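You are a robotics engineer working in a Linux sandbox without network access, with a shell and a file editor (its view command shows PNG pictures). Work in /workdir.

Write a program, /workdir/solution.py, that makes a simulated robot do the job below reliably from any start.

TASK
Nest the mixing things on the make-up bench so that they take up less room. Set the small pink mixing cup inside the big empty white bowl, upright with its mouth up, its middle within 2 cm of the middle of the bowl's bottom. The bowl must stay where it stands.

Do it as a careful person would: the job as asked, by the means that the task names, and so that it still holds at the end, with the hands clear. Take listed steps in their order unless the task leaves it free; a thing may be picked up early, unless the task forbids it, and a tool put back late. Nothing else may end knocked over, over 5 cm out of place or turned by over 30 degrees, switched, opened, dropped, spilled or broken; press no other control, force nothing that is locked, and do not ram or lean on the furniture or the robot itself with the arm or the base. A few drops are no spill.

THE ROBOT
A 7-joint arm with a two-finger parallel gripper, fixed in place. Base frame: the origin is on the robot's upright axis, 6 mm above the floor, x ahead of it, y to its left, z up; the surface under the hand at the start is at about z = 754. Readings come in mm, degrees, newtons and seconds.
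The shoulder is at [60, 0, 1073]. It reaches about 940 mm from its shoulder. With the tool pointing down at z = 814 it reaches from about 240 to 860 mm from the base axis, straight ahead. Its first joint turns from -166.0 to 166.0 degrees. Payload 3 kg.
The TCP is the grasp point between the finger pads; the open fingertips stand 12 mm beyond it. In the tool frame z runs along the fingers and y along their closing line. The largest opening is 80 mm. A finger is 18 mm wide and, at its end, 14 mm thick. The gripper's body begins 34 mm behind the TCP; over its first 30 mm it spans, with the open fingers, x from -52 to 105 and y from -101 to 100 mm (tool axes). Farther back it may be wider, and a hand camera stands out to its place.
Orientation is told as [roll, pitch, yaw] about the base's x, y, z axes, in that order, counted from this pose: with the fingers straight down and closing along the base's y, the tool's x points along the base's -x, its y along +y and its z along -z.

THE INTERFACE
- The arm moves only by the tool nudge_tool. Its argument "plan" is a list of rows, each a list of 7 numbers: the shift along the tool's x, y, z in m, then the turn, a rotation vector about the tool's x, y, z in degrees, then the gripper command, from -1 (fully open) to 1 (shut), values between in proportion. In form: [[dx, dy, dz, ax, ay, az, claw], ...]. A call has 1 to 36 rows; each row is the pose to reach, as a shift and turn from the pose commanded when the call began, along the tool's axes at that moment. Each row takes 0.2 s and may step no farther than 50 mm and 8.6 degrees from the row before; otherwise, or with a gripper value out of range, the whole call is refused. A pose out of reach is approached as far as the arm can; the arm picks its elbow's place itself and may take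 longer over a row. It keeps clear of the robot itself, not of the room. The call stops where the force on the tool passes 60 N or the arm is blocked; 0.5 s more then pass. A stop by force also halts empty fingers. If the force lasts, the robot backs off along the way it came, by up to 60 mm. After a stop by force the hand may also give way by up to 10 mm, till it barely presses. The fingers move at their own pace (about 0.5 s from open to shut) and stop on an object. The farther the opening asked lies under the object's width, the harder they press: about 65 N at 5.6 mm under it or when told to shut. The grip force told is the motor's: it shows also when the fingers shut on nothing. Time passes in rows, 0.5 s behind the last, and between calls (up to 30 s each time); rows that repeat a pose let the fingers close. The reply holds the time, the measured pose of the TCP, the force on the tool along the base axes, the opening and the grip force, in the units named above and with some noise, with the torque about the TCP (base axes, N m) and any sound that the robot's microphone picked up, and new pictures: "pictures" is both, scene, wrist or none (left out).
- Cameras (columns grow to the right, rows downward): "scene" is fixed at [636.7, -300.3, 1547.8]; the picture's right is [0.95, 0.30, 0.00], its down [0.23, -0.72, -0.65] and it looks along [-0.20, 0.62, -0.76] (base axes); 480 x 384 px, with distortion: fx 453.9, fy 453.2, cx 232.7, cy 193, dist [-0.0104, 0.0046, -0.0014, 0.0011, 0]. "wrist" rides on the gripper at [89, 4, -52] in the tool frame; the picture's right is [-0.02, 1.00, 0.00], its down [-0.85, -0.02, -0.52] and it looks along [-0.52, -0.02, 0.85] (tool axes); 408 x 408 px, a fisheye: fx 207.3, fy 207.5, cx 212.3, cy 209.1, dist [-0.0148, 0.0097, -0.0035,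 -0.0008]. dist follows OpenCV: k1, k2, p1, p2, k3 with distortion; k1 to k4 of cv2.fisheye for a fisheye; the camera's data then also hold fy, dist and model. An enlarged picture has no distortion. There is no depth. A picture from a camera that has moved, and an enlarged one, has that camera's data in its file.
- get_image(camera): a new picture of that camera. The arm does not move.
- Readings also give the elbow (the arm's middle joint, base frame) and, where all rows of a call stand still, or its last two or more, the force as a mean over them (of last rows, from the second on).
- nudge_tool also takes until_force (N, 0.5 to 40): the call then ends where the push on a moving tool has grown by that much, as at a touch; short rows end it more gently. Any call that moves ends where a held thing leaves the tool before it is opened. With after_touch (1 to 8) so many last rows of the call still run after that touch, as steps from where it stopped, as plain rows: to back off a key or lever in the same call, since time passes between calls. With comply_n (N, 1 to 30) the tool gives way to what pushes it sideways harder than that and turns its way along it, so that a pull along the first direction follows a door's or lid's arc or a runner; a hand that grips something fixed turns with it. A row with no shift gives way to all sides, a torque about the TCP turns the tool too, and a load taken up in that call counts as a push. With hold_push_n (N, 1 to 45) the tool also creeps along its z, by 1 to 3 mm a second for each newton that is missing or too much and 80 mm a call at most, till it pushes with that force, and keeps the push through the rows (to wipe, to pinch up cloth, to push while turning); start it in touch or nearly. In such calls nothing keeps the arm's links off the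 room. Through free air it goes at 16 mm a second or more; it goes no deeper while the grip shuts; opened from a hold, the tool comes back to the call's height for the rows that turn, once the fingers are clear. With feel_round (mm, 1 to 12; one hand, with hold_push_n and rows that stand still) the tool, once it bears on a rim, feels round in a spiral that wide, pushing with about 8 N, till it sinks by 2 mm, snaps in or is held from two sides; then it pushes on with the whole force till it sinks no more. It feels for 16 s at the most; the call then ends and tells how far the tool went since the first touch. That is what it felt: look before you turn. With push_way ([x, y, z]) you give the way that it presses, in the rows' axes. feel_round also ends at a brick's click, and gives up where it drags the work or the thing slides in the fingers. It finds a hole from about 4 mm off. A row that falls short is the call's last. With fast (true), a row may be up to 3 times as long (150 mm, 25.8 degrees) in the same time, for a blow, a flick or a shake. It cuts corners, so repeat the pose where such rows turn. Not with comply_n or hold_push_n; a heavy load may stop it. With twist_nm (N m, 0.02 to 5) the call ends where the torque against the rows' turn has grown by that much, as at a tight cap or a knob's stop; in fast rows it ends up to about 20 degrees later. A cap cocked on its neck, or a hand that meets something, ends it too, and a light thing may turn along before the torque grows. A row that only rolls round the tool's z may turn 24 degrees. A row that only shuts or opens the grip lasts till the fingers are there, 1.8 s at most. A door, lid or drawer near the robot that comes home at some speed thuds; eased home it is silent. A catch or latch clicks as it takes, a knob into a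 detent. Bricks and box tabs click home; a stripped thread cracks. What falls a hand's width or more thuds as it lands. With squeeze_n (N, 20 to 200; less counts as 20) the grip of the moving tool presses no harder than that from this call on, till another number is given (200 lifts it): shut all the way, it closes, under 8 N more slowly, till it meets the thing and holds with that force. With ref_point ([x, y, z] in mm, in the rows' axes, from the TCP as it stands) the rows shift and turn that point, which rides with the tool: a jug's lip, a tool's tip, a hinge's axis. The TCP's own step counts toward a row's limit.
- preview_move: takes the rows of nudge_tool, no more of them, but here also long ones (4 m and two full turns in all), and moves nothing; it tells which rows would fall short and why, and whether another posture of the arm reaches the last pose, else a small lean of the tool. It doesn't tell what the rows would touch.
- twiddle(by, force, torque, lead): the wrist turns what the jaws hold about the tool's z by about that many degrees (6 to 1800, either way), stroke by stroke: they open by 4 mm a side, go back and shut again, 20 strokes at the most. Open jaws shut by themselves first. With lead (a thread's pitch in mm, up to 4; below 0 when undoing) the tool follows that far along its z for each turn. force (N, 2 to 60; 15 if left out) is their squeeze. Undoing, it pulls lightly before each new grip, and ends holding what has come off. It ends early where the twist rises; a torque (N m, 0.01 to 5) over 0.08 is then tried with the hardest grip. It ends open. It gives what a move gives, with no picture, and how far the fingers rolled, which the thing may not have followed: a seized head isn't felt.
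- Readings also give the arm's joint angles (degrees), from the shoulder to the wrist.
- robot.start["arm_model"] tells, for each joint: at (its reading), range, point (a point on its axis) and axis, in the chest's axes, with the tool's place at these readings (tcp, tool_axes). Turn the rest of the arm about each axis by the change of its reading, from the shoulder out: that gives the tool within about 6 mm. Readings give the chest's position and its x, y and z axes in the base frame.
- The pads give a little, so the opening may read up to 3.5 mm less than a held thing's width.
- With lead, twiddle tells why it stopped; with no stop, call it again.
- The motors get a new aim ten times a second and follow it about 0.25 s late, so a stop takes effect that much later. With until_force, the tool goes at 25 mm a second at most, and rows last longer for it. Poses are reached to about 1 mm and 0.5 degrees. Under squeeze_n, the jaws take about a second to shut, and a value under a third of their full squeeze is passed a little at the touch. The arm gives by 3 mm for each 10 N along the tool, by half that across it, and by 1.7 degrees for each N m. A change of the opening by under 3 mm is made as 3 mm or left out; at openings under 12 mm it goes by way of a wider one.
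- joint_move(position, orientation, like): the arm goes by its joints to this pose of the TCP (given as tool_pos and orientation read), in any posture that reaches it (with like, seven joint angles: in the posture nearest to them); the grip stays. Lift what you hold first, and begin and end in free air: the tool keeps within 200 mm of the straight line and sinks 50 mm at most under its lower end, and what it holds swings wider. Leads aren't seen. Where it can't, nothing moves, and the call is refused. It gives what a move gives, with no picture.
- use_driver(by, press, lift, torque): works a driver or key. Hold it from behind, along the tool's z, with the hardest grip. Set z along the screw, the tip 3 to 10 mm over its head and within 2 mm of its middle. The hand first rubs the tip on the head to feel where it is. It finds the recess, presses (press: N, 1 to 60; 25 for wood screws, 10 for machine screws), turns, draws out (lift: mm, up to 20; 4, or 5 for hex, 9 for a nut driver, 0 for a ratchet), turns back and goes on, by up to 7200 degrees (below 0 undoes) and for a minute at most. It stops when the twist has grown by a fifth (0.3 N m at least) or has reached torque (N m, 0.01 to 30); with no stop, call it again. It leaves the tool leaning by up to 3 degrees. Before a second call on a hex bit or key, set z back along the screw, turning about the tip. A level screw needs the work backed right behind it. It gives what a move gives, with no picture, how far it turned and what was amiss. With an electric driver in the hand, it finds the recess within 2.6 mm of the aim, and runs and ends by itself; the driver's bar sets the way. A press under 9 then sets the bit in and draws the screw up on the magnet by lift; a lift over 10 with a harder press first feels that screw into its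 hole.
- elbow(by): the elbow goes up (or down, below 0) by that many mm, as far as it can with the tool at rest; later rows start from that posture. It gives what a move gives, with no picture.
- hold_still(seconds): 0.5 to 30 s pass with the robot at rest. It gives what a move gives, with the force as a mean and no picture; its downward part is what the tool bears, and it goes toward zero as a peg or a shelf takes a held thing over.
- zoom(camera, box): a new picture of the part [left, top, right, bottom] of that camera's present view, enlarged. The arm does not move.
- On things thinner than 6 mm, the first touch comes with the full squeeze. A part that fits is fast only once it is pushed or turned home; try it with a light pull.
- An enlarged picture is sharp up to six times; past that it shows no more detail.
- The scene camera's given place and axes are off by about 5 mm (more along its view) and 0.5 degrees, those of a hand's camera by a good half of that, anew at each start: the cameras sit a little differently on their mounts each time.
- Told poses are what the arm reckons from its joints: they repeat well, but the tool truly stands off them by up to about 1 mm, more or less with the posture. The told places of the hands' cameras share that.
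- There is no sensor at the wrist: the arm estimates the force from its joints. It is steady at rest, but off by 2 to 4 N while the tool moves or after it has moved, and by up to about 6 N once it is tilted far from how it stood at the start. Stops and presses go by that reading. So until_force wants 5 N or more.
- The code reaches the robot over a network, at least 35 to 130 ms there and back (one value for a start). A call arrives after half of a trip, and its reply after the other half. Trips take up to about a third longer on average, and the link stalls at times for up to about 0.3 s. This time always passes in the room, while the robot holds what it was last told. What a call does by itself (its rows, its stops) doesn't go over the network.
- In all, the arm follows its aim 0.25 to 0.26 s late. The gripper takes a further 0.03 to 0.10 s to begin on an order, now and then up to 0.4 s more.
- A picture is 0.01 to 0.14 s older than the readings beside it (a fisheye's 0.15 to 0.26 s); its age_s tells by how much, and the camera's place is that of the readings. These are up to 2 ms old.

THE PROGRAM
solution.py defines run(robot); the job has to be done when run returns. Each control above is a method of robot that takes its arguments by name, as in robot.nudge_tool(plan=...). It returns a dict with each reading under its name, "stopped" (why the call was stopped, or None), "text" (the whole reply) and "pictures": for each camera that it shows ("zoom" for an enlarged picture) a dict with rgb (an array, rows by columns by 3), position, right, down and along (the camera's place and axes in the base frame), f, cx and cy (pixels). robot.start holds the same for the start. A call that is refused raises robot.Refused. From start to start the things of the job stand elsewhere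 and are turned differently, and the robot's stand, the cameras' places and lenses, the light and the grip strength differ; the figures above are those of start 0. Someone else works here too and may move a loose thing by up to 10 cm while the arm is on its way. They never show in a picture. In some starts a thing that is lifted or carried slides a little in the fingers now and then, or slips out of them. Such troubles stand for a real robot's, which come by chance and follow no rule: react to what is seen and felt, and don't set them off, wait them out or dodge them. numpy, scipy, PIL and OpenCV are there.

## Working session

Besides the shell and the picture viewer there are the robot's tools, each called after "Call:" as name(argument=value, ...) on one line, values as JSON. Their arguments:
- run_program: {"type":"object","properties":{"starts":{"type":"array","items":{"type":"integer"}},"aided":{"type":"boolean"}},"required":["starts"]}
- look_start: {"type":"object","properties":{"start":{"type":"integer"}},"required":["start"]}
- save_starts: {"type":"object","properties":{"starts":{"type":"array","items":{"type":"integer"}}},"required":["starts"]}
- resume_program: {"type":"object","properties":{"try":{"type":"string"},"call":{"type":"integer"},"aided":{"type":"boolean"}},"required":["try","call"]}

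Start 0 reads:
time: 0.0
tool_pos: [266.5, 467.5, 1014.5]
orientation: [0.0, 0.0, 0.0]
force: [0.0, 0.0, 0.0]
wrist_torque: [0.0, 0.0, 0.0]
width: 80.0
gripper_force: 0.1
joint angles: [65.8, -2.4, 0.4, 130.2, 0.0, 52.2, 66.2]
elbow: [88.1, 63.0, 1392.1]
chest position: [0.1, 0.0, 1073.0]
chest axes: [[1.0, 0.0, 0.0], [0.0, 1.0, 0.0], [0.0, 0.0, 1.0]]
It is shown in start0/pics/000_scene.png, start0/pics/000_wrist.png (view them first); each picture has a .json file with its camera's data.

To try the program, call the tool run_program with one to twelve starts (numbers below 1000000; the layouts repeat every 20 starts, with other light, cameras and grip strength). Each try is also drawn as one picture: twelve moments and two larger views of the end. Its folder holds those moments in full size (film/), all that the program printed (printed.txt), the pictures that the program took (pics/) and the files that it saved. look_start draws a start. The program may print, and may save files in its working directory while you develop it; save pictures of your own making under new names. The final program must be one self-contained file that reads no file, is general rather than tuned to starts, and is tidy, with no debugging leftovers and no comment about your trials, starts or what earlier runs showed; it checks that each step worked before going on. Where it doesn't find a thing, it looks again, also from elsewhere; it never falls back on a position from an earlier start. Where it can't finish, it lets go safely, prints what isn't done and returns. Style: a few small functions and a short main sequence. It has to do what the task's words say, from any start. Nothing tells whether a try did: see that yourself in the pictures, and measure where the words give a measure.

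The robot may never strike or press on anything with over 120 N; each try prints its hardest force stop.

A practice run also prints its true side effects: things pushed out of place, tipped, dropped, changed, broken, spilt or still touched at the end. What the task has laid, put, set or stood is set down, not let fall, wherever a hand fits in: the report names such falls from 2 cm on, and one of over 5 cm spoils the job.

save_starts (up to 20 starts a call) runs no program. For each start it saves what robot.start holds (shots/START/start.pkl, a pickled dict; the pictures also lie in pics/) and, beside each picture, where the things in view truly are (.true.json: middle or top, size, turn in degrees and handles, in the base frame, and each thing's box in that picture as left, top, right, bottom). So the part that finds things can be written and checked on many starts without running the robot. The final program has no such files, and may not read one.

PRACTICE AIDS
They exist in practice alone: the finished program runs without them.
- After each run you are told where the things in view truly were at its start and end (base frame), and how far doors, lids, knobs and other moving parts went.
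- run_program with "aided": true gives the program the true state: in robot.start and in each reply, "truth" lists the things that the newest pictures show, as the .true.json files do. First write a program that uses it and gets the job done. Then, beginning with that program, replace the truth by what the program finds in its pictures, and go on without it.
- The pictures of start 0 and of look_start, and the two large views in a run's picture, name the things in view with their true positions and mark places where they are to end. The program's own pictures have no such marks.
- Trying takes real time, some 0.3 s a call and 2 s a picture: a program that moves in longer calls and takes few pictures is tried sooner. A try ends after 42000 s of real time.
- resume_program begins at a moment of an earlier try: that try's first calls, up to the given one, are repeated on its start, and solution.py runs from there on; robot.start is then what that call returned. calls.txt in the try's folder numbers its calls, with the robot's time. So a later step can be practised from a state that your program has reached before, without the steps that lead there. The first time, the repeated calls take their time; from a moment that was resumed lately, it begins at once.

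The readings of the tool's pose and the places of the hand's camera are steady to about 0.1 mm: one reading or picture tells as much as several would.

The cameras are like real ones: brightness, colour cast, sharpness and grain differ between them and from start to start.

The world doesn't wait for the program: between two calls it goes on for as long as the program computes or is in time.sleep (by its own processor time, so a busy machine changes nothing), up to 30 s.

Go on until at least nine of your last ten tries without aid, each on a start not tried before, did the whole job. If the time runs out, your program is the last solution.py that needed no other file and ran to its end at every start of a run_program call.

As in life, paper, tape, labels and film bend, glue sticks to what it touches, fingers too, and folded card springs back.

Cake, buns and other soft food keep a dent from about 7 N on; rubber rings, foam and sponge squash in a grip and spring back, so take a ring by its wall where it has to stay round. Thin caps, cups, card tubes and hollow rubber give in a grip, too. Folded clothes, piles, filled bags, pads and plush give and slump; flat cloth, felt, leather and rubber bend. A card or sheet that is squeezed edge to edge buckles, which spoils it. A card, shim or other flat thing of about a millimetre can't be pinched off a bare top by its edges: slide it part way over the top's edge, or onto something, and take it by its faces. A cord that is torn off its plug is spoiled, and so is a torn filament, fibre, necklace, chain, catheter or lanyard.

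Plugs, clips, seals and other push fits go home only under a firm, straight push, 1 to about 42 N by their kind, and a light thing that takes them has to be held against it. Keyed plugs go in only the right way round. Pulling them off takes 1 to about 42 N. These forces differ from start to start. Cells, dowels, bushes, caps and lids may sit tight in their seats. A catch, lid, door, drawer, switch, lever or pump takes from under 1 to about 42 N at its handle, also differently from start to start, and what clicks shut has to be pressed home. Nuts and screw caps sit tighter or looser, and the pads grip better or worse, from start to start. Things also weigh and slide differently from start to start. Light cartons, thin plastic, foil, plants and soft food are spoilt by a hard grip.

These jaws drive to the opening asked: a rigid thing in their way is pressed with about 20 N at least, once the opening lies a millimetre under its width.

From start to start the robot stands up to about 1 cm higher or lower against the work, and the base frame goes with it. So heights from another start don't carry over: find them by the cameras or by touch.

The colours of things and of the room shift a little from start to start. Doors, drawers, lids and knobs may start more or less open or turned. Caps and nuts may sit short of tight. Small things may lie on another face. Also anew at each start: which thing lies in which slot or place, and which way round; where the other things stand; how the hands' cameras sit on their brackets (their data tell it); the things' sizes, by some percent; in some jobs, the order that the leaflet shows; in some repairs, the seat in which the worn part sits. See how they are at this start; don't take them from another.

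View /workdir/start0/pics/000_scene.png

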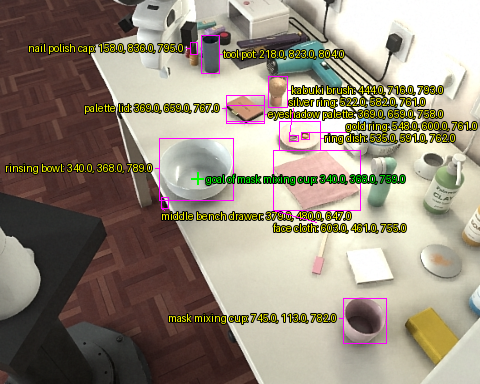

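View /workdir/start0/pics/000_wrist.png

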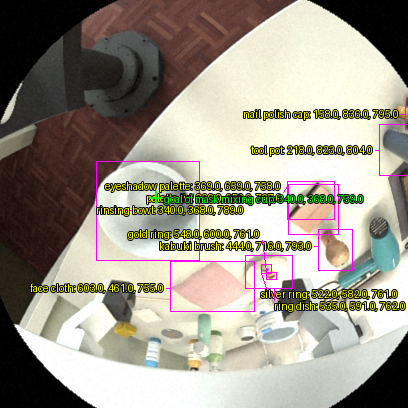

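```bash
cd /workdir; ls -laR . | head -50; cat start0/pics/*.json; nproc; python3 -c "import cv2, scipy, numpy; print(cv2.__version__, scipy.__version__, numpy.__version__)"; pip list 2>/dev/null
```

```text
.:
total 16
drwxr-xr-x  4 agent agent 4096 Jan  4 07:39 .
drwxr-xr-x 22 root  root  4096 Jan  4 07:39 ..
drwxr-xr-x  2 agent agent 4096 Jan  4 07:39 pics
drwxr-xr-x  3 agent agent 4096 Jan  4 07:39 start0

./pics:
total 8
drwxr-xr-x 2 agent agent 4096 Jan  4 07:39 .
drwxr-xr-x 4 agent agent 4096 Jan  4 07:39 ..

./start0:
total 12
drwxr-xr-x 3 agent agent 4096 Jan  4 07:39 .
drwxr-xr-x 4 agent agent 4096 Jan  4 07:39 ..
drwxr-xr-x 2 agent agent 4096 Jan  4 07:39 pics

./start0/pics:
total 564
drwxr-xr-x 2 agent agent   4096 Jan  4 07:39 .
drwxr-xr-x 3 agent agent   4096 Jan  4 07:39 ..
-rw-r--r-- 1 agent agent    275 Jan  1  1970 000_scene.json
-rw-r--r-- 1 agent agent 290816 Jan  1  1970 000_scene.png
-rw-r--r-- 1 agent agent    276 Jan  1  1970 000_wrist.json
-rw-r--r-- 1 agent agent 270023 Jan  1  1970 000_wrist.png
{"position": [636.7, -300.3, 1547.8], "right": [0.9532, 0.3024, 0.0], "down": [0.2291, -0.7222, -0.6526], "along": [-0.1974, 0.6221, -0.7577], "f": 453.9, "cx": 232.7, "cy": 193.0, "fy": 453.2, "dist": [-0.0104, 0.0046, -0.0014, 0.0011, 0], "model": "radial", "age_s": 0.092}{"position": [176.9, 471.9, 1065.9], "right": [0.0235, 0.9997, -0.0039], "down": [0.8528, -0.0182, 0.5219], "along": [0.5217, -0.0155, -0.8529], "f": 207.3, "cx": 212.3, "cy": 209.1, "fy": 207.5, "dist": [-0.0148, 0.0097, -0.0035, -0.0008], "model": "fisheye", "age_s": 0.236}2
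4.12.0 1.16.1 2.3.5
```

Call:
save_starts(starts=[0,1,2,3,4,5,6,7,8,9])

```text
shots/0: start.pkl, pics/000_scene.true.json, pics/000_wrist.true.json
shots/1: start.pkl, pics/000_scene.true.json, pics/000_wrist.true.json
shots/2: start.pkl, pics/000_scene.true.json, pics/000_wrist.true.json
shots/3: start.pkl, pics/000_scene.true.json, pics/000_wrist.true.json
shots/4: start.pkl, pics/000_scene.true.json, pics/000_wrist.true.json
shots/5: start.pkl, pics/000_scene.true.json, pics/000_wrist.true.json
shots/6: start.pkl, pics/000_scene.true.json, pics/000_wrist.true.json
shots/7: start.pkl, pics/000_scene.true.json, pics/000_wrist.true.json
shots/8: start.pkl, pics/000_scene.true.json, pics/000_wrist.true.json
shots/9: start.pkl, pics/000_scene.true.json, pics/000_wrist.true.json
```

```bash
cd /workdir; ls shots/0 shots/0/pics; cat shots/0/pics/000_scene.true.json; python3 -c "
import pickle
d=pickle.load(open('shots/0/start.pkl','rb'))
for k,v in d.items():
    if k!='pictures': print(k,repr(v))
for c,p in d['pictures'].items():
    print(c,{k:(v if k!='rgb' else v.shape) for k,v in p.items()})
"
cat > mont.py <<'E'
import pickle,sys,numpy as np,cv2
cam=sys.argv[1]; ids=[int(a) for a in sys.argv[2:]]
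ims=[]
for i in ids:
    d=pickle.load(open(f'shots/{i}/start.pkl','rb'))
    im=np.ascontiguousarray(d['pictures'][cam]['rgb'][:,:,::-1])
    cv2.putText(im,str(i),(5,20),0,0.7,(0,255,255),2); ims.append(im)
while len(ims)%3: ims.append(ims[0]*0)
cv2.imwrite('m.png',np.vstack([np.hstack(ims[i:i+3]) for i in range(0,len(ims),3)]))
E
python3 mont.py scene 0 1 2 3 4 5 6 7 8
```

```text
shots/0:
pics
start.pkl

shots/0/pics:
000_scene.json
000_scene.png
000_scene.true.json
000_wrist.json
000_wrist.png
000_wrist.true.json
{"time_s": 0.0, "things": [{"name": "mask mixing cup", "centre": [745.0, 113.0, 782.0], "size": [72.0, 70.0, 55.0], "yaw": -161.0, "tilt": 0, "foot_top_z": [754.0, 809.0], "box": [343, 298, 386, 343]}, {"name": "rinse bowl", "top": [340.0, 368.0, 759.0], "size": [79.0, 79.0], "yaw": 162.0}, {"name": "rinsing bowl", "centre": [340.0, 368.0, 789.0], "size": [164.0, 160.0, 71.0], "yaw": 162.0, "tilt": 0, "foot_top_z": [754.0, 824.0], "box": [159, 138, 233, 200]}, {"name": "palette lid", "centre": [369.0, 659.0, 767.0], "handles": [[349.0, 629.0, 767.0]], "moves": "turns", "axis": [-0.82, 0.57, 0.0], "pivot": [387.0, 685.0, 764.0], "now": -0.0, "shut_open": [0.0, 115.0], "box": [226, 95, 264, 121]}, {"name": "eyeshadow palette", "centre": [369.0, 659.0, 758.0], "size": [88.0, 62.0, 9.0], "yaw": -34.0, "tilt": 0, "foot_top_z": [754.0, 763.0], "box": [226, 105, 264, 123]}, {"name": "kabuki brush", "centre": [444.0, 716.0, 793.0], "size": [50.0, 50.0, 79.0], "yaw": -116.0, "tilt": 0, "foot_top_z": [754.0, 833.0], "box": [268, 76, 287, 107]}, {"name": "silver ring", "centre": [522.0, 582.0, 761.0], "size": [22.0, 22.0, 7.0], "yaw": -145.0, "tilt": 0, "foot_top_z": [758.0, 765.0], "box": [289, 135, 298, 141]}, {"name": "middle bench drawer", "centre": [379.0, 480.0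, 647.0], "handles": [[246.0, 355.0, 664.0]], "moves": "slides", "axis": [-0.73, -0.68, 0.0], "now": 0.0, "shut_open": [0.0, 280.0], "box": [161, 197, 168, 208]}, {"name": "ring dish", "centre": [535.0, 591.0, 762.0], "size": [104.0, 101.0, 16.0], "yaw": -145.0, "tilt": 0, "foot_top_z": [754.0, 770.0], "box": [279, 121, 320, 150]}, {"name": "gold ring", "centre": [548.0, 600.0, 761.0], "size": [22.0, 22.0, 7.0], "yaw": -145.0, "tilt": 0, "foot_top_z": [758.0, 765.0], "box": [301, 132, 309, 139]}, {"name": "tool pot", "centre": [218.0, 823.0, 804.0], "size": [52.0, 51.0, 100.0], "yaw": -47.0, "tilt": 0, "foot_top_z": [754.0, 854.0], "box": [201, 35, 219, 73]}, {"name": "face cloth", "centre": [603.0, 461.0, 755.0], "corners": [[706.0, 452.0, 755.0], [608.0, 563.0, 756.0], [496.0, 468.0, 755.0], [594.0, 358.0, 755.0]], "top_z": 757.0, "own_corners": [[496.0, 468.0, 755.0], [594.0, 358.0, 755.0], [706.0, 452.0, 755.0], [608.0, 563.0, 756.0]], "lies_open": 1.0, "box": [273, 150, 360, 210]}, {"name": "nail polish cap", "centre": [158.0, 836.0, 795.0], "size": [17.0, 17.0, 61.0], "yaw": -45.0, "tilt": 0, "foot_top_z": [765.0, 826.0], "box": [190, 42, 197, 54]}]}stopped None
text 'time: 0.0\ntool_pos: [266.5, 467.5, 1014.5]\norientation: [0.0, 0.0, 0.0]\nforce: [0.0, 0.0, 0.0]\nwrist_torque: [0.0, 0.0, 0.0]\nwidth: 80.0\ngripper_force: 0.1\njoint angles: [65.8, -2.4, 0.4, 130.2, 0.0, 52.2, 66.2]\nelbow: [88.1, 63.0, 1392.1]\nchest position: [0.1, 0.0, 1073.0]\nchest axes: [[1.0, 0.0, 0.0], [0.0, 1.0, 0.0], [0.0, 0.0, 1.0]]'
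time 0.0
tool_pos [266.5, 467.5, 1014.5]
orientation [0.0, 0.0, 0.0]
force [0.0, 0.0, 0.0]
wrist_torque [0.0, 0.0, 0.0]
width 80.0
gripper_force 0.1
joint angles [65.8, -2.4, 0.4, 130.2, 0.0, 52.2, 66.2]
elbow [88.1, 63.0, 1392.1]
chest position [0.1, 0.0, 1073.0]
chest axes [[1.0, 0.0, 0.0], [0.0, 1.0, 0.0], [0.0, 0.0, 1.0]]
arm_model {'at': [65.77, -2.37, 0.42, 130.25, 0.02, 52.16, 66.17], 'range': [[-164.0, 164.0], [-99.0, 99.0], [-164.0, 164.0], [6.0, 174.0], [-164.0, 164.0], [-33.0, 179.0], [-209.0, 119.0]], 'point': [[60.0, 0.0, 0.0], [60.0, 0.0, 0.0], [54.6, -11.9, 315.7], [87.9, 63.5, 319.1], [230.8, 387.1, 148.5], [230.8, 387.1, 148.5], [266.3, 467.5, 41.4]], 'axis': [[0.0, 0.0, 1.0], [-0.9119, 0.4104, 0.0], [-0.017, -0.0377, 0.9991], [-0.9148, 0.4038, -0.0003], [0.3189, 0.722, -0.614], [-0.9147, 0.404, 0.0], [-0.0003, -0.0006, -1.0]], 'slides': [False, False, False, False, False, False, False], 'tcp': [266.3, 467.5, -58.6], 'tool_axes': [[-1.0, 0.0, 0.0003], [0.0, 1.0, -0.0006], [-0.0003, -0.0006, -1.0]]}
scene {'position': array([ 636.7, -300.3, 1547.8]), 'right': array([0.9532, 0.3024, 0.    ]), 'down': array([ 0.2291, -0.7222, -0.6526]), 'along': array([-0.1974,  0.6221, -0.7577]), 'f': 453.9, 'cx': 232.7, 'cy': 193.0, 'fy': 453.2, 'dist': array([-0.0104,  0.0046, -0.0014,  0.0011,  0.    ]), 'model': 'radial', 'age_s': 0.092, 'rgb': (384, 480, 3)}
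wrist {'position': array([ 176.9,  471.9, 1065.9]), 'right': array([ 0.0235,  0.9997, -0.0039]), 'down': array([ 0.8528, -0.0182,  0.5219]), 'along': array([ 0.5217, -0.0155, -0.8529]), 'f': 207.3, 'cx': 212.3, 'cy': 209.1, 'fy': 207.5, 'dist': array([-0.0148,  0.0097, -0.0035, -0.0008]), 'model': 'fisheye', 'age_s': 0.236, 'rgb': (408, 408, 3)}
```

View /workdir/m.png

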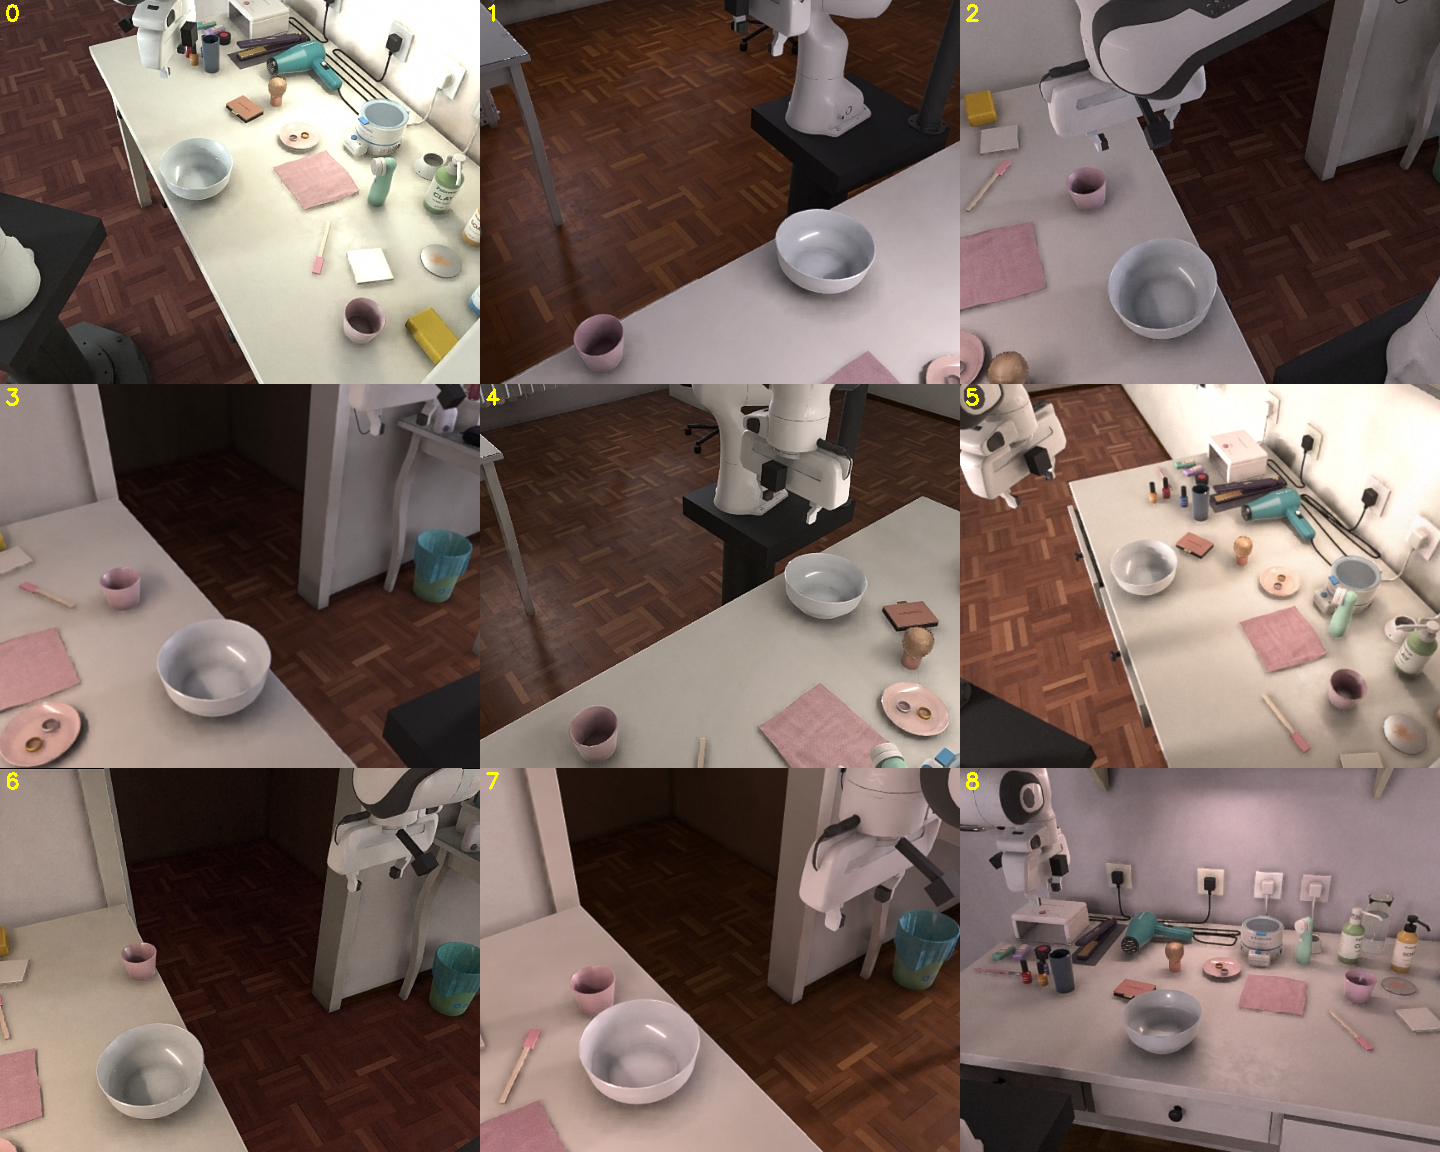

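```bash
cd /workdir; cat > tr.py <<'E'
import pickle,sys,json,glob,numpy as np
for i in sorted(int(p.split('/')[1]) for p in glob.glob('shots/*')):
    d=pickle.load(open(f'shots/{i}/start.pkl','rb'))
    T={}
    for c in ('scene','wrist'):
        for t in json.load(open(f'shots/{i}/pics/000_{c}.true.json'))['things']: T[t['name']]=t
    s=d['pictures']['scene'];w=d['pictures']['wrist']
    print(i,d['tool_pos'],d['orientation'],d['joint angles'],'cam',s['position'],s['f'],s['model'],s['rgb'].shape,w['f'],w['model'],w['rgb'].shape, w['position']-d['tool_pos'],w['along'])
    for n in ('mask mixing cup','rinsing bowl','rinse bowl'):
        print('    ',{k:v for k,v in T.get(n,{}).items()})
E
python3 tr.py; python3 mont.py wrist 0 1 2 3 4 5 6 7 8
```

```text
0 [266.5, 467.5, 1014.5] [0.0, 0.0, 0.0] [65.8, -2.4, 0.4, 130.2, 0.0, 52.2, 66.2] cam [ 636.7 -300.3 1547.8] 453.9 radial (384, 480, 3) 207.3 fisheye (408, 408, 3) [-89.6   4.4  51.4] [ 0.5217 -0.0155 -0.8529]
     {'name': 'mask mixing cup', 'centre': [745.0, 113.0, 782.0], 'size': [72.0, 70.0, 55.0], 'yaw': -161.0, 'tilt': 0, 'foot_top_z': [754.0, 809.0]}
     {'name': 'rinsing bowl', 'centre': [340.0, 368.0, 789.0], 'size': [164.0, 160.0, 71.0], 'yaw': 162.0, 'tilt': 0, 'foot_top_z': [754.0, 824.0], 'box': [96, 161, 199, 260]}
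     {'name': 'rinse bowl', 'top': [340.0, 368.0, 759.0], 'size': [79.0, 79.0], 'yaw': 162.0}
1 [396.7, 207.5, 1118.2] [0.0, 0.0, 0.0] [30.8, -28.8, 0.8, 140.3, 0.4, 68.4, 31.4] cam [ 849.8  843.8 1459.2] 512.6 radial (384, 480, 3) 181.4 fisheye (408, 408, 3) [-90.3  -4.9  50.5] [ 0.5404 -0.0256 -0.8411]
     {'name': 'mask mixing cup', 'centre': [778.0, 384.0, 795.0], 'size': [72.0, 70.0, 55.0], 'yaw': -95.0, 'tilt': 0, 'foot_top_z': [767.0, 823.0], 'box': [245, 240, 269, 266]}
     {'name': 'rinsing bowl', 'centre': [392.0, 420.0, 802.0], 'size': [164.0, 160.0, 71.0], 'yaw': -83.0, 'tilt': 0, 'foot_top_z': [767.0, 838.0], 'box': [254, 89, 334, 176]}
     {'name': 'rinse bowl', 'top': [392.0, 420.0, 772.0], 'size': [79.0, 79.0], 'yaw': -83.0}
2 [436.2, 304.3, 1032.8] [0.0, 0.0, 0.0] [38.9, -8.3, 0.1, 134.1, 0.0, 54.2, 38.9] cam [ -84.8  457.2 1503.4] 528.6 radial (384, 480, 3) 209.4 fisheye (408, 408, 3) [-94.7  -5.1  53.5] [ 0.5068  0.0641 -0.8597]
     {'name': 'mask mixing cup', 'centre': [597.0, 358.0, 780.0], 'size': [72.0, 70.0, 55.0], 'yaw': 91.0, 'tilt': 0, 'foot_top_z': [752.0, 808.0], 'box': [207, 222, 247, 264]}
     {'name': 'rinsing bowl', 'centre': [329.0, 322.0, 787.0], 'size': [164.0, 160.0, 71.0], 'yaw': -22.0, 'tilt': 0, 'foot_top_z': [752.0, 823.0], 'box': [153, 23, 301, 151]}
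     {'name': 'rinse bowl', 'top': [329.0, 322.0, 757.0], 'size': [79.0, 79.0], 'yaw': -22.0}
3 [435.1, 38.4, 1072.3] [0.0, 0.0, 0.0] [5.7, -30.4, 0.1, 148.4, 0.1, 61.9, 5.8] cam [-191.   614.4 1360.3] 502.9 radial (384, 480, 3) 197.4 fisheye (408, 408, 3) [-87.7   4.6  48.3] [ 0.6215  0.0036 -0.7834]
     {'name': 'mask mixing cup', 'centre': [569.0, 512.0, 790.0], 'size': [72.0, 70.0, 55.0], 'yaw': -41.0, 'tilt': 0, 'foot_top_z': [762.0, 818.0], 'box': [354, 168, 381, 200]}
     {}
     {'name': 'rinse bowl', 'top': [299.0, 440.0, 767.0], 'size': [79.0, 79.0], 'yaw': 33.0}
4 [363.6, 425.5, 1034.9] [0.0, 0.0, 0.0] [54.0, -1.9, 0.4, 126.5, 0.0, 55.5, 54.5] cam [ 923.1  886.1 1443.2] 489.7 radial (384, 480, 3) 194.9 fisheye (408, 408, 3) [-87.   -2.5  51.3] [ 0.6059  0.0051 -0.7956]
     {'name': 'mask mixing cup', 'centre': [770.0, 442.0, 787.0], 'size': [72.0, 70.0, 55.0], 'yaw': -102.0, 'tilt': 0, 'foot_top_z': [759.0, 815.0], 'box': [187, 272, 213, 298]}
     {'name': 'rinsing bowl', 'centre': [240.0, 444.0, 795.0], 'size': [164.0, 160.0, 71.0], 'yaw': -25.0, 'tilt': 0, 'foot_top_z': [759.0, 830.0], 'box': [149, -2, 309, 127]}
     {'name': 'rinse bowl', 'top': [240.0, 444.0, 764.0], 'size': [79.0, 79.0], 'yaw': -25.0}
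5 [-75.1, 479.4, 1103.5] [0.0, 0.0, 0.0] [51.6, -15.9, 50.3, 124.6, 13.3, 66.3, 95.4] cam [ 504.5   23.3 1557.5] 419.0 radial (384, 480, 3) 206.9 fisheye (408, 408, 3) [-85.    5.1  47.7] [ 0.5757 -0.0672 -0.8149]
     {'name': 'mask mixing cup', 'centre': [578.0, 518.0, 786.0], 'size': [72.0, 70.0, 55.0], 'yaw': -104.0, 'tilt': 0, 'foot_top_z': [758.0, 814.0], 'box': [206, 305, 226, 324]}
     {'name': 'rinsing bowl', 'centre': [42.0, 627.0, 794.0], 'size': [164.0, 160.0, 71.0], 'yaw': -1.0, 'tilt': 0, 'foot_top_z': [758.0, 829.0], 'box': [251, 158, 332, 239]}
     {'name': 'rinse bowl', 'top': [42.0, 627.0, 763.0], 'size': [79.0, 79.0], 'yaw': -1.0}
6 [520.4, -56.1, 1002.9] [0.0, 0.0, 0.0] [7.5, -9.5, -14.3, 139.9, -3.1, 49.3, -4.6] cam [  -7.6  501.7 1399.2] 468.9 radial (384, 480, 3) 206.8 fisheye (408, 408, 3) [-87.4   0.8  52. ] [ 0.5607 -0.0647 -0.8254]
     {'name': 'mask mixing cup', 'centre': [767.0, 317.0, 782.0], 'size': [72.0, 70.0, 55.0], 'yaw': -25.0, 'tilt': 0, 'foot_top_z': [755.0, 810.0], 'box': [346, 240, 380, 277]}
     {}
     {'name': 'rinse bowl', 'top': [473.0, 396.0, 760.0], 'size': [79.0, 79.0], 'yaw': 90.0}
7 [437.7, 166.2, 1022.6] [0.0, 0.0, 0.0] [23.3, -19.9, 0.4, 147.5, 0.2, 52.4, 23.6] cam [ 139.1  655.  1377. ] 526.0 radial (384, 480, 3) 197.6 fisheye (408, 408, 3) [-95.7  -1.3  52.2] [ 0.6067  0.0517 -0.7932]
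     {'name': 'mask mixing cup', 'centre': [743.0, 394.0, 792.0], 'size': [72.0, 70.0, 55.0], 'yaw': 166.0, 'tilt': 0, 'foot_top_z': [764.0, 820.0], 'box': [269, 243, 300, 271]}
     {'name': 'rinsing bowl', 'centre': [575.0, 414.0, 799.0], 'size': [164.0, 160.0, 71.0], 'yaw': 12.0, 'tilt': 0, 'foot_top_z': [764.0, 835.0], 'box': [282, 180, 356, 252]}
     {'name': 'rinse bowl', 'top': [575.0, 414.0, 769.0], 'size': [79.0, 79.0], 'yaw': 12.0}
8 [23.8, 493.6, 1023.8] [0.0, 0.0, 0.1] [59.5, -7.0, 34.1, 132.6, 4.8, 53.2, 90.5] cam [ 504.2 -319.1 1352.7] 432.5 radial (384, 480, 3) 205.3 fisheye (408, 408, 3) [-95.4   3.6  53.5] [ 0.6005  0.0499 -0.7981]
     {'name': 'mask mixing cup', 'centre': [723.0, 612.0, 784.0], 'size': [72.0, 70.0, 55.0], 'yaw': -162.0, 'tilt': 0, 'foot_top_z': [756.0, 812.0], 'box': [212, 306, 231, 324]}
     {}
     {}
9 [376.3, 305.9, 1027.9] [0.0, 0.0, 0.0] [44.0, -15.4, 0.1, 142.3, 0.0, 53.1, 44.0] cam [-299.4  507.7 1318.8] 479.0 radial (384, 480, 3) 214.8 fisheye (408, 408, 3) [-94.8  -0.9  52.9] [ 0.5285 -0.0598 -0.8468]
     {'name': 'mask mixing cup', 'centre': [476.0, 410.0, 791.0], 'size': [72.0, 70.0, 55.0], 'yaw': 41.0, 'tilt': 0, 'foot_top_z': [763.0, 818.0], 'box': [262, 191, 305, 241]}
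     {'name': 'rinsing bowl', 'centre': [243.0, 466.0, 798.0], 'size': [164.0, 160.0, 71.0], 'yaw': -135.0, 'tilt': 0, 'foot_top_z': [763.0, 834.0], 'box': [263, 0, 408, 153]}
     {'name': 'rinse bowl', 'top': [243.0, 466.0, 768.0], 'size': [79.0, 79.0], 'yaw': -135.0}
```

View /workdir/m.png

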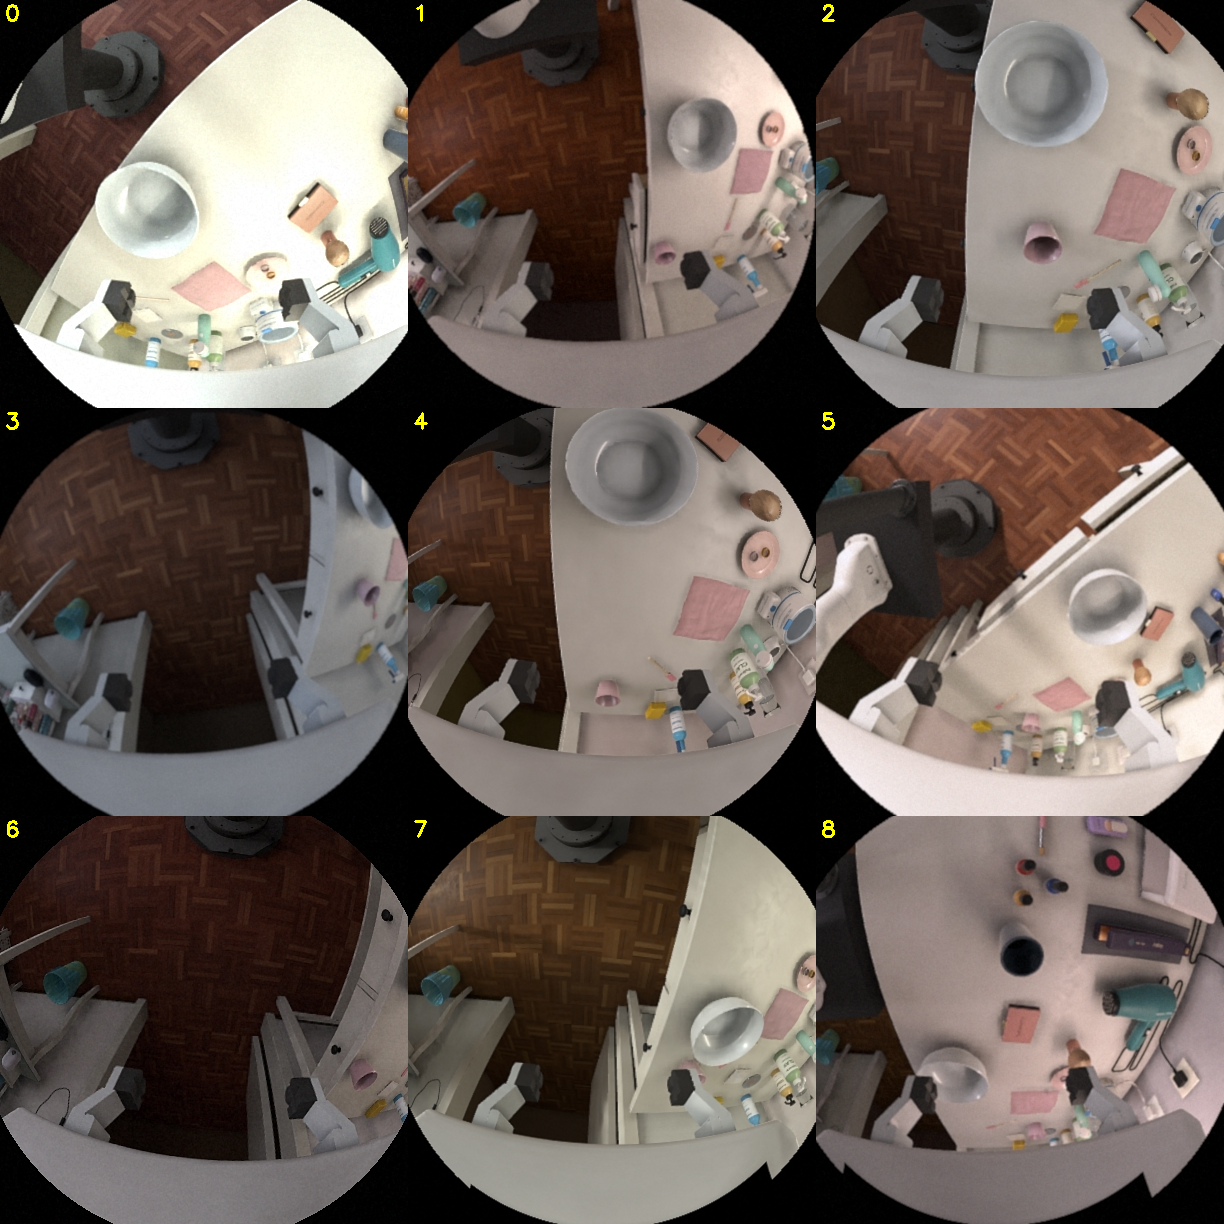

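Call:
save_starts(starts=[20,21,22,23,24,25,26,27,28,29,40,41,42,43,44,45,46,47,48,49])

```text
shots/20: start.pkl, pics/000_scene.true.json, pics/000_wrist.true.json
shots/21: start.pkl, pics/000_scene.true.json, pics/000_wrist.true.json
shots/22: start.pkl, pics/000_scene.true.json, pics/000_wrist.true.json
shots/23: start.pkl, pics/000_scene.true.json, pics/000_wrist.true.json
shots/24: start.pkl, pics/000_scene.true.json, pics/000_wrist.true.json
shots/25: start.pkl, pics/000_scene.true.json, pics/000_wrist.true.json
shots/26: start.pkl, pics/000_scene.true.json, pics/000_wrist.true.json
shots/27: start.pkl, pics/000_scene.true.json, pics/000_wrist.true.json
shots/28: start.pkl, pics/000_scene.true.json, pics/000_wrist.true.json
shots/29: start.pkl, pics/000_scene.true.json, pics/000_wrist.true.json
shots/40: start.pkl, pics/000_scene.true.json, pics/000_wrist.true.json
shots/41: start.pkl, pics/000_scene.true.json, pics/000_wrist.true.json
shots/42: start.pkl, pics/000_scene.true.json, pics/000_wrist.true.json
shots/43: start.pkl, pics/000_scene.true.json, pics/000_wrist.true.json
shots/44: start.pkl, pics/000_scene.true.json, pics/000_wrist.true.json
shots/45: start.pkl, pics/000_scene.true.json, pics/000_wrist.true.json
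shots/46: start.pkl, pics/000_scene.true.json, pics/000_wrist.true.json
shots/47: start.pkl, pics/000_scene.true.json, pics/000_wrist.true.json
shots/48: start.pkl, pics/000_scene.true.json, pics/000_wrist.true.json
shots/49: start.pkl, pics/000_scene.true.json, pics/000_wrist.true.json
```

Call:
look_start(start=8)

```text
time: 0.0
tool_pos: [23.8, 493.6, 1023.8]
orientation: [0.0, 0.0, 0.1]
force: [0.0, 0.0, 0.0]
wrist_torque: [0.0, 0.0, 0.0]
width: 80.1
gripper_force: 0.0
joint angles: [59.5, -7.0, 34.1, 132.6, 4.8, 53.2, 90.5]
elbow: [35.0, 49.0, 1395.2]
chest position: [0.1, 0.1, 1073.2]
chest axes: [[1.0, 0.0, 0.0], [0.0, 1.0, 0.0], [0.0, 0.0, 1.0]]
pictures: runs/003_start8/pics/000_scene.png, runs/003_start8/pics/000_wrist.png
```

```bash
cd /workdir; cat > tr.py <<'E'
import pickle,sys,json,glob,numpy as np
for i in sorted((int(p.split('/')[1]) for p in glob.glob('shots/*')),key=lambda i:(i%20,i)):
    d=pickle.load(open(f'shots/{i}/start.pkl','rb'))
    T={}
    for c in ('scene','wrist'):
        for t in json.load(open(f'shots/{i}/pics/000_{c}.true.json'))['things']: T[t['name']]=t
    s=d['pictures']['scene'];w=d['pictures']['wrist']
    c=T.get('mask mixing cup',{});b=T.get('rinsing bowl',{});g=T.get('rinse bowl',{})
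    sh=np.array(d['arm_model']['point'][0])@np.array(d['chest axes'])+d['chest position']
    r=lambda p: None if p is None else round(np.hypot(p[0]-sh[0],p[1]-sh[1]))
    print(i,d['tool_pos'],'sh',sh,'cam',s['position'],'cup',c.get('centre'),c.get('size'),c.get('tilt'),r(c.get('centre')),'bowl',g.get('top'),b.get('size'),r(g.get('top')))
E
python3 tr.py; cat shots/8/pics/000_scene.true.json
```

```text
0 [266.5, 467.5, 1014.5] sh [  60.1    0.  1073. ] cam [ 636.7 -300.3 1547.8] cup [745.0, 113.0, 782.0] [72.0, 70.0, 55.0] 0 694 bowl [340.0, 368.0, 759.0] [164.0, 160.0, 71.0] 462
20 [394.9, 112.2, 1065.2] sh [ 6.000e+01 -2.400e-02  1.073e+03] cam [1056.1  315.4 1501.8] cup [745.0, 113.0, 782.0] [72.0, 70.0, 55.0] 0 694 bowl [340.0, 368.0, 759.0] [164.0, 160.0, 71.0] 462
40 [435.0, -136.8, 1007.2] sh [6.0000e+01 7.6000e-02 1.0729e+03] cam [  72.5  517.5 1581.3] cup [745.0, 113.0, 782.0] [72.0, 70.0, 55.0] 0 694 bowl [340.0, 368.0, 759.0] None 462
1 [396.7, 207.5, 1118.2] sh [ 5.990e+01 -1.800e-02  1.073e+03] cam [ 849.8  843.8 1459.2] cup [778.0, 384.0, 795.0] [72.0, 70.0, 55.0] 0 814 bowl [392.0, 420.0, 772.0] [164.0, 160.0, 71.0] 535
21 [357.9, 242.3, 1123.4] sh [6.0000e+01 1.8200e-01 1.0732e+03] cam [ 600.1  849.7 1566.5] cup [778.0, 384.0, 795.0] [72.0, 70.0, 55.0] 0 814 bowl [392.0, 420.0, 772.0] [164.0, 160.0, 71.0] 535
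41 [339.6, 339.2, 1081.9] sh [ 6.0000e+01 -1.8000e-02  1.0731e+03] cam [ 854.2  -55.9 1535.9] cup [778.0, 384.0, 795.0] [72.0, 70.0, 55.0] 0 814 bowl [392.0, 420.0, 772.0] [164.0, 160.0, 71.0] 535
2 [436.2, 304.3, 1032.8] sh [6.010e+01 2.060e-01 1.073e+03] cam [ -84.8  457.2 1503.4] cup [597.0, 358.0, 780.0] [72.0, 70.0, 55.0] 0 645 bowl [329.0, 322.0, 757.0] [164.0, 160.0, 71.0] 419
22 [375.6, 103.9, 1104.4] sh [ 6.000e+01 -1.940e-01  1.073e+03] cam [ -24.7  595.2 1463.9] cup [597.0, 358.0, 780.0] [72.0, 70.0, 55.0] 0 646 bowl [329.0, 322.0, 757.0] [164.0, 160.0, 71.0] 420
42 [460.5, 152.3, 1013.8] sh [5.980e+01 6.000e-03 1.073e+03] cam [ 814.1  511.1 1513.1] cup [597.0, 358.0, 780.0] [72.0, 70.0, 55.0] 0 646 bowl [329.0, 322.0, 757.0] [164.0, 160.0, 71.0] 420
3 [435.1, 38.4, 1072.3] sh [ 5.9900e+01 -6.0000e-03  1.0731e+03] cam [-191.   614.4 1360.3] cup [569.0, 512.0, 790.0] [72.0, 70.0, 55.0] 0 722 bowl [299.0, 440.0, 767.0] None 501
23 [147.7, 452.3, 1066.9] sh [ 6.0000e+01 -1.0600e-01  1.0731e+03] cam [ 840.6  -29.7 1356.9] cup [569.0, 512.0, 790.0] [72.0, 70.0, 55.0] 0 722 bowl [299.0, 440.0, 767.0] [164.0, 160.0, 71.0] 501
43 [416.4, 256.8, 1050.3] sh [ 6.0000e+01 -6.0000e-03  1.0732e+03] cam [-185.7  846.8 1790.6] cup [569.0, 512.0, 790.0] [72.0, 70.0, 55.0] 0 722 bowl [299.0, 440.0, 767.0] [164.0, 160.0, 71.0] 501
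4 [363.6, 425.5, 1034.9] sh [ 5.990e+01 -1.000e-01  1.073e+03] cam [ 923.1  886.1 1443.2] cup [770.0, 442.0, 787.0] [72.0, 70.0, 55.0] 0 836 bowl [240.0, 444.0, 764.0] [164.0, 160.0, 71.0] 479
24 [421.0, 133.9, 1100.2] sh [6.0100e+01 1.0000e-01 1.0731e+03] cam [-189.4  903.2 1796. ] cup [770.0, 442.0, 787.0] [72.0, 70.0, 55.0] 0 836 bowl [240.0, 444.0, 764.0] None 479
44 [478.1, 22.1, 1066.1] sh [  60.1    0.  1073.1] cam [ 285.3  756.1 1647.1] cup [770.0, 442.0, 787.0] [72.0, 70.0, 55.0] 0 836 bowl [240.0, 444.0, 764.0] None 479
5 [-75.1, 479.4, 1103.5] sh [6.000e+01 1.000e-01 1.073e+03] cam [ 504.5   23.3 1557.5] cup [578.0, 518.0, 786.0] [72.0, 70.0, 55.0] 0 732 bowl [42.0, 627.0, 763.0] [164.0, 160.0, 71.0] 627
25 [78.7, 546.8, 1080.5] sh [5.9900e+01 1.0000e-01 1.0731e+03] cam [ 172.7 1047.3 1547.3] cup [578.0, 518.0, 786.0] [72.0, 70.0, 55.0] 0 733 bowl [42.0, 627.0, 763.0] [164.0, 160.0, 71.0] 627
45 [390.6, 127.0, 1095.5] sh [6.0100e+01 1.0000e-01 1.0731e+03] cam [-129.8 1031.2 1449.1] cup [578.0, 518.0, 786.0] [72.0, 70.0, 55.0] 0 732 bowl [42.0, 627.0, 763.0] None 627
6 [520.4, -56.1, 1002.9] sh [6.000e+01 6.000e-03 1.073e+03] cam [  -7.6  501.7 1399.2] cup [767.0, 317.0, 782.0] [72.0, 70.0, 55.0] 0 775 bowl [473.0, 396.0, 760.0] None 572
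26 [369.3, 310.5, 1074.3] sh [6.0000e+01 6.0000e-03 1.0729e+03] cam [ 555.5 -326.9 1345.2] cup [767.0, 317.0, 782.0] [72.0, 70.0, 55.0] 0 775 bowl [473.0, 396.0, 760.0] [164.0, 160.0, 71.0] 572
46 [382.9, 298.2, 1052.9] sh [ 5.990e+01 -9.400e-02  1.073e+03] cam [ 684.5  864.7 1440. ] cup [767.0, 317.0, 782.0] [72.0, 70.0, 55.0] 0 775 bowl [473.0, 396.0, 760.0] [164.0, 160.0, 71.0] 572
7 [437.7, 166.2, 1022.6] sh [5.990e+01 1.240e-01 1.073e+03] cam [ 139.1  655.  1377. ] cup [743.0, 394.0, 792.0] [72.0, 70.0, 55.0] 0 789 bowl [575.0, 414.0, 769.0] [164.0, 160.0, 71.0] 661
27 [427.5, 229.3, 1010.9] sh [6.0000e+01 1.0000e-01 1.0729e+03] cam [ 190.5  545.3 1501.8] cup [743.0, 394.0, 792.0] [72.0, 70.0, 55.0] 0 788 bowl [575.0, 413.0, 769.0] [164.0, 160.0, 71.0] 660
47 [361.2, 423.8, 1013.6] sh [6.0000e+01 2.4000e-02 1.0731e+03] cam [1071.3   81.9 1358.5] cup [743.0, 394.0, 792.0] [72.0, 70.0, 55.0] 0 788 bowl [575.0, 414.0, 769.0] [164.0, 160.0, 71.0] 661
8 [23.8, 493.6, 1023.8] sh [6.0100e+01 1.0000e-01 1.0732e+03] cam [ 504.2 -319.1 1352.7] cup [723.0, 612.0, 784.0] [72.0, 70.0, 55.0] 0 902 bowl None None None
28 [414.3, 6.8, 1055.2] sh [ 5.9900e+01 -6.0000e-03  1.0729e+03] cam [-583.8  448.2 1597.3] cup [723.0, 611.0, 784.0] [72.0, 70.0, 55.0] 0 902 bowl [300.0, 381.0, 761.0] None 450
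48 [376.1, 387.6, 1007.6] sh [6.0000e+01 9.4000e-02 1.0731e+03] cam [-253.6  728.4 1349.2] cup [723.0, 611.0, 784.0] [72.0, 70.0, 55.0] 0 902 bowl [300.0, 381.0, 761.0] [164.0, 160.0, 71.0] 450
9 [376.3, 305.9, 1027.9] sh [5.9900e+01 1.1200e-01 1.0729e+03] cam [-299.4  507.7 1318.8] cup [476.0, 410.0, 791.0] [72.0, 70.0, 55.0] 0 584 bowl [243.0, 466.0, 768.0] [164.0, 160.0, 71.0] 501
29 [405.0, 351.8, 1074.0] sh [6.0100e+01 1.2000e-02 1.0731e+03] cam [-160.3  868.1 1775. ] cup [476.0, 410.0, 791.0] [72.0, 70.0, 55.0] 0 584 bowl [243.0, 466.0, 768.0] [164.0, 160.0, 71.0] 501
49 [451.6, 63.4, 1067.6] sh [6.0000e+01 1.1200e-01 1.0729e+03] cam [-170.3  713.2 1364.4] cup [476.0, 410.0, 791.0] [72.0, 70.0, 55.0] 0 584 bowl [243.0, 466.0, 768.0] None 501
{"time_s": 0.0, "things": [{"name": "mask mixing cup", "centre": [723.0, 612.0, 784.0], "size": [72.0, 70.0, 55.0], "yaw": -162.0, "tilt": 0, "foot_top_z": [756.0, 812.0], "box": [384, 202, 417, 235]}, {"name": "tool pot", "centre": [10.0, 525.0, 806.0], "size": [52.0, 51.0, 100.0], "yaw": -35.0, "tilt": 0, "foot_top_z": [756.0, 856.0], "box": [88, 181, 116, 226]}, {"name": "nail polish cap", "centre": [-54.0, 536.0, 793.0], "size": [15.0, 15.0, 54.0], "yaw": 1.0, "tilt": 0, "foot_top_z": [766.0, 819.0], "box": [76, 193, 85, 206]}, {"name": "nail polish cap", "centre": [-73.0, 581.0, 793.0], "size": [15.0, 15.0, 54.0], "yaw": 14.0, "tilt": 0, "foot_top_z": [766.0, 819.0], "box": [78, 184, 86, 197]}, {"name": "nail polish cap", "centre": [-100.0, 539.0, 793.0], "size": [15.0, 15.0, 54.0], "yaw": -13.0, "tilt": 0, "foot_top_z": [766.0, 819.0], "box": [60, 192, 68, 204]}, {"name": "nail polish bottle", "centre": [-54.0, 536.0, 777.0], "size": [24.0, 24.0, 42.0], "yaw": 1.0, "tilt": 0, "foot_top_z": [756.0, 798.0], "box": [77, 205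, 89, 219]}, {"name": "nail polish bottle", "centre": [-73.0, 581.0, 777.0], "size": [24.0, 24.0, 42.0], "yaw": 14.0, "tilt": 0, "foot_top_z": [756.0, 798.0], "box": [83, 195, 90, 208]}, {"name": "nail polish bottle", "centre": [-100.0, 539.0, 777.0], "size": [24.0, 24.0, 42.0], "yaw": -13.0, "tilt": 0, "foot_top_z": [756.0, 798.0], "box": [61, 202, 72, 216]}, {"name": "palette lid", "centre": [189.0, 536.0, 769.0], "handles": [[182.0, 501.0, 769.0]], "moves": "turns", "axis": [-0.98, 0.19, 0.0], "pivot": [195.0, 567.0, 767.0], "now": -0.0, "shut_open": [0.0, 115.0], "box": [153, 210, 196, 230]}, {"name": "eyeshadow palette", "centre": [189.0, 537.0, 761.0], "size": [88.0, 62.0, 9.0], "yaw": -11.0, "tilt": 0, "foot_top_z": [756.0, 765.0], "box": [153, 219, 196, 231]}, {"name": "gel pot lid", "centre": [-124.0, 673.0, 775.0], "size": [46.0, 46.0, 13.0], "yaw": -1.0, "tilt": 0, "foot_top_z": [768.0, 781.0], "box": [74, 177, 92, 188]}, {"name": "gel colour pot", "centre": [-124.0, 673.0, 766.0], "size": [44.0, 44.0, 20.0], "yaw": -1.0, "tilt": 0, "foot_top_z": [756.0, 776.0], "box": [76, 188, 89, 192]}, {"name": "gel brush", "centre": [-197.0, 568.0, 760.0], "size": [8.0, 8.0, 150.0], "yaw": -91.0, "tilt": 90, "foot_top_z": [755.0, 765.0], "box": [13, 200, 61, 208]}, {"name": "straightener arm", "centre": [-2.0, 765.0, 797.0], "moves": "turns", "axis": [1.0, -0.03, 0.0], "pivot": [1.0, 873.0, 782.0], "now": -0.0, "shut_open": [0.0, 7.0], "box": [115, 152, 154, 179]}, {"name": "kabuki brush", "centre": [262.0, 664.0, 796.0], "size": [50.0, 50.0, 79.0], "yaw": -70.0, "tilt": 0, "foot_top_z": [756.0, 835.0], "box": [205, 172, 224, 205]}, {"name": "practice nail stand", "centre": [-189.0, 671.0, 766.0], "size": [30.0, 70.0, 19.0], "yaw": 8.0, "tilt": 0, "foot_top_z": [756.0, 775.0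], "box": [52, 176, 71, 192]}]}
```

```bash
cd /workdir; python3 mont.py scene 9 20 21 22 23 24 25 26 27 28 29 40; cp m.png m1.png;  python3 mont.py scene 41 42 43 44 45 46 47 48 49
```

```text
(no output)
```

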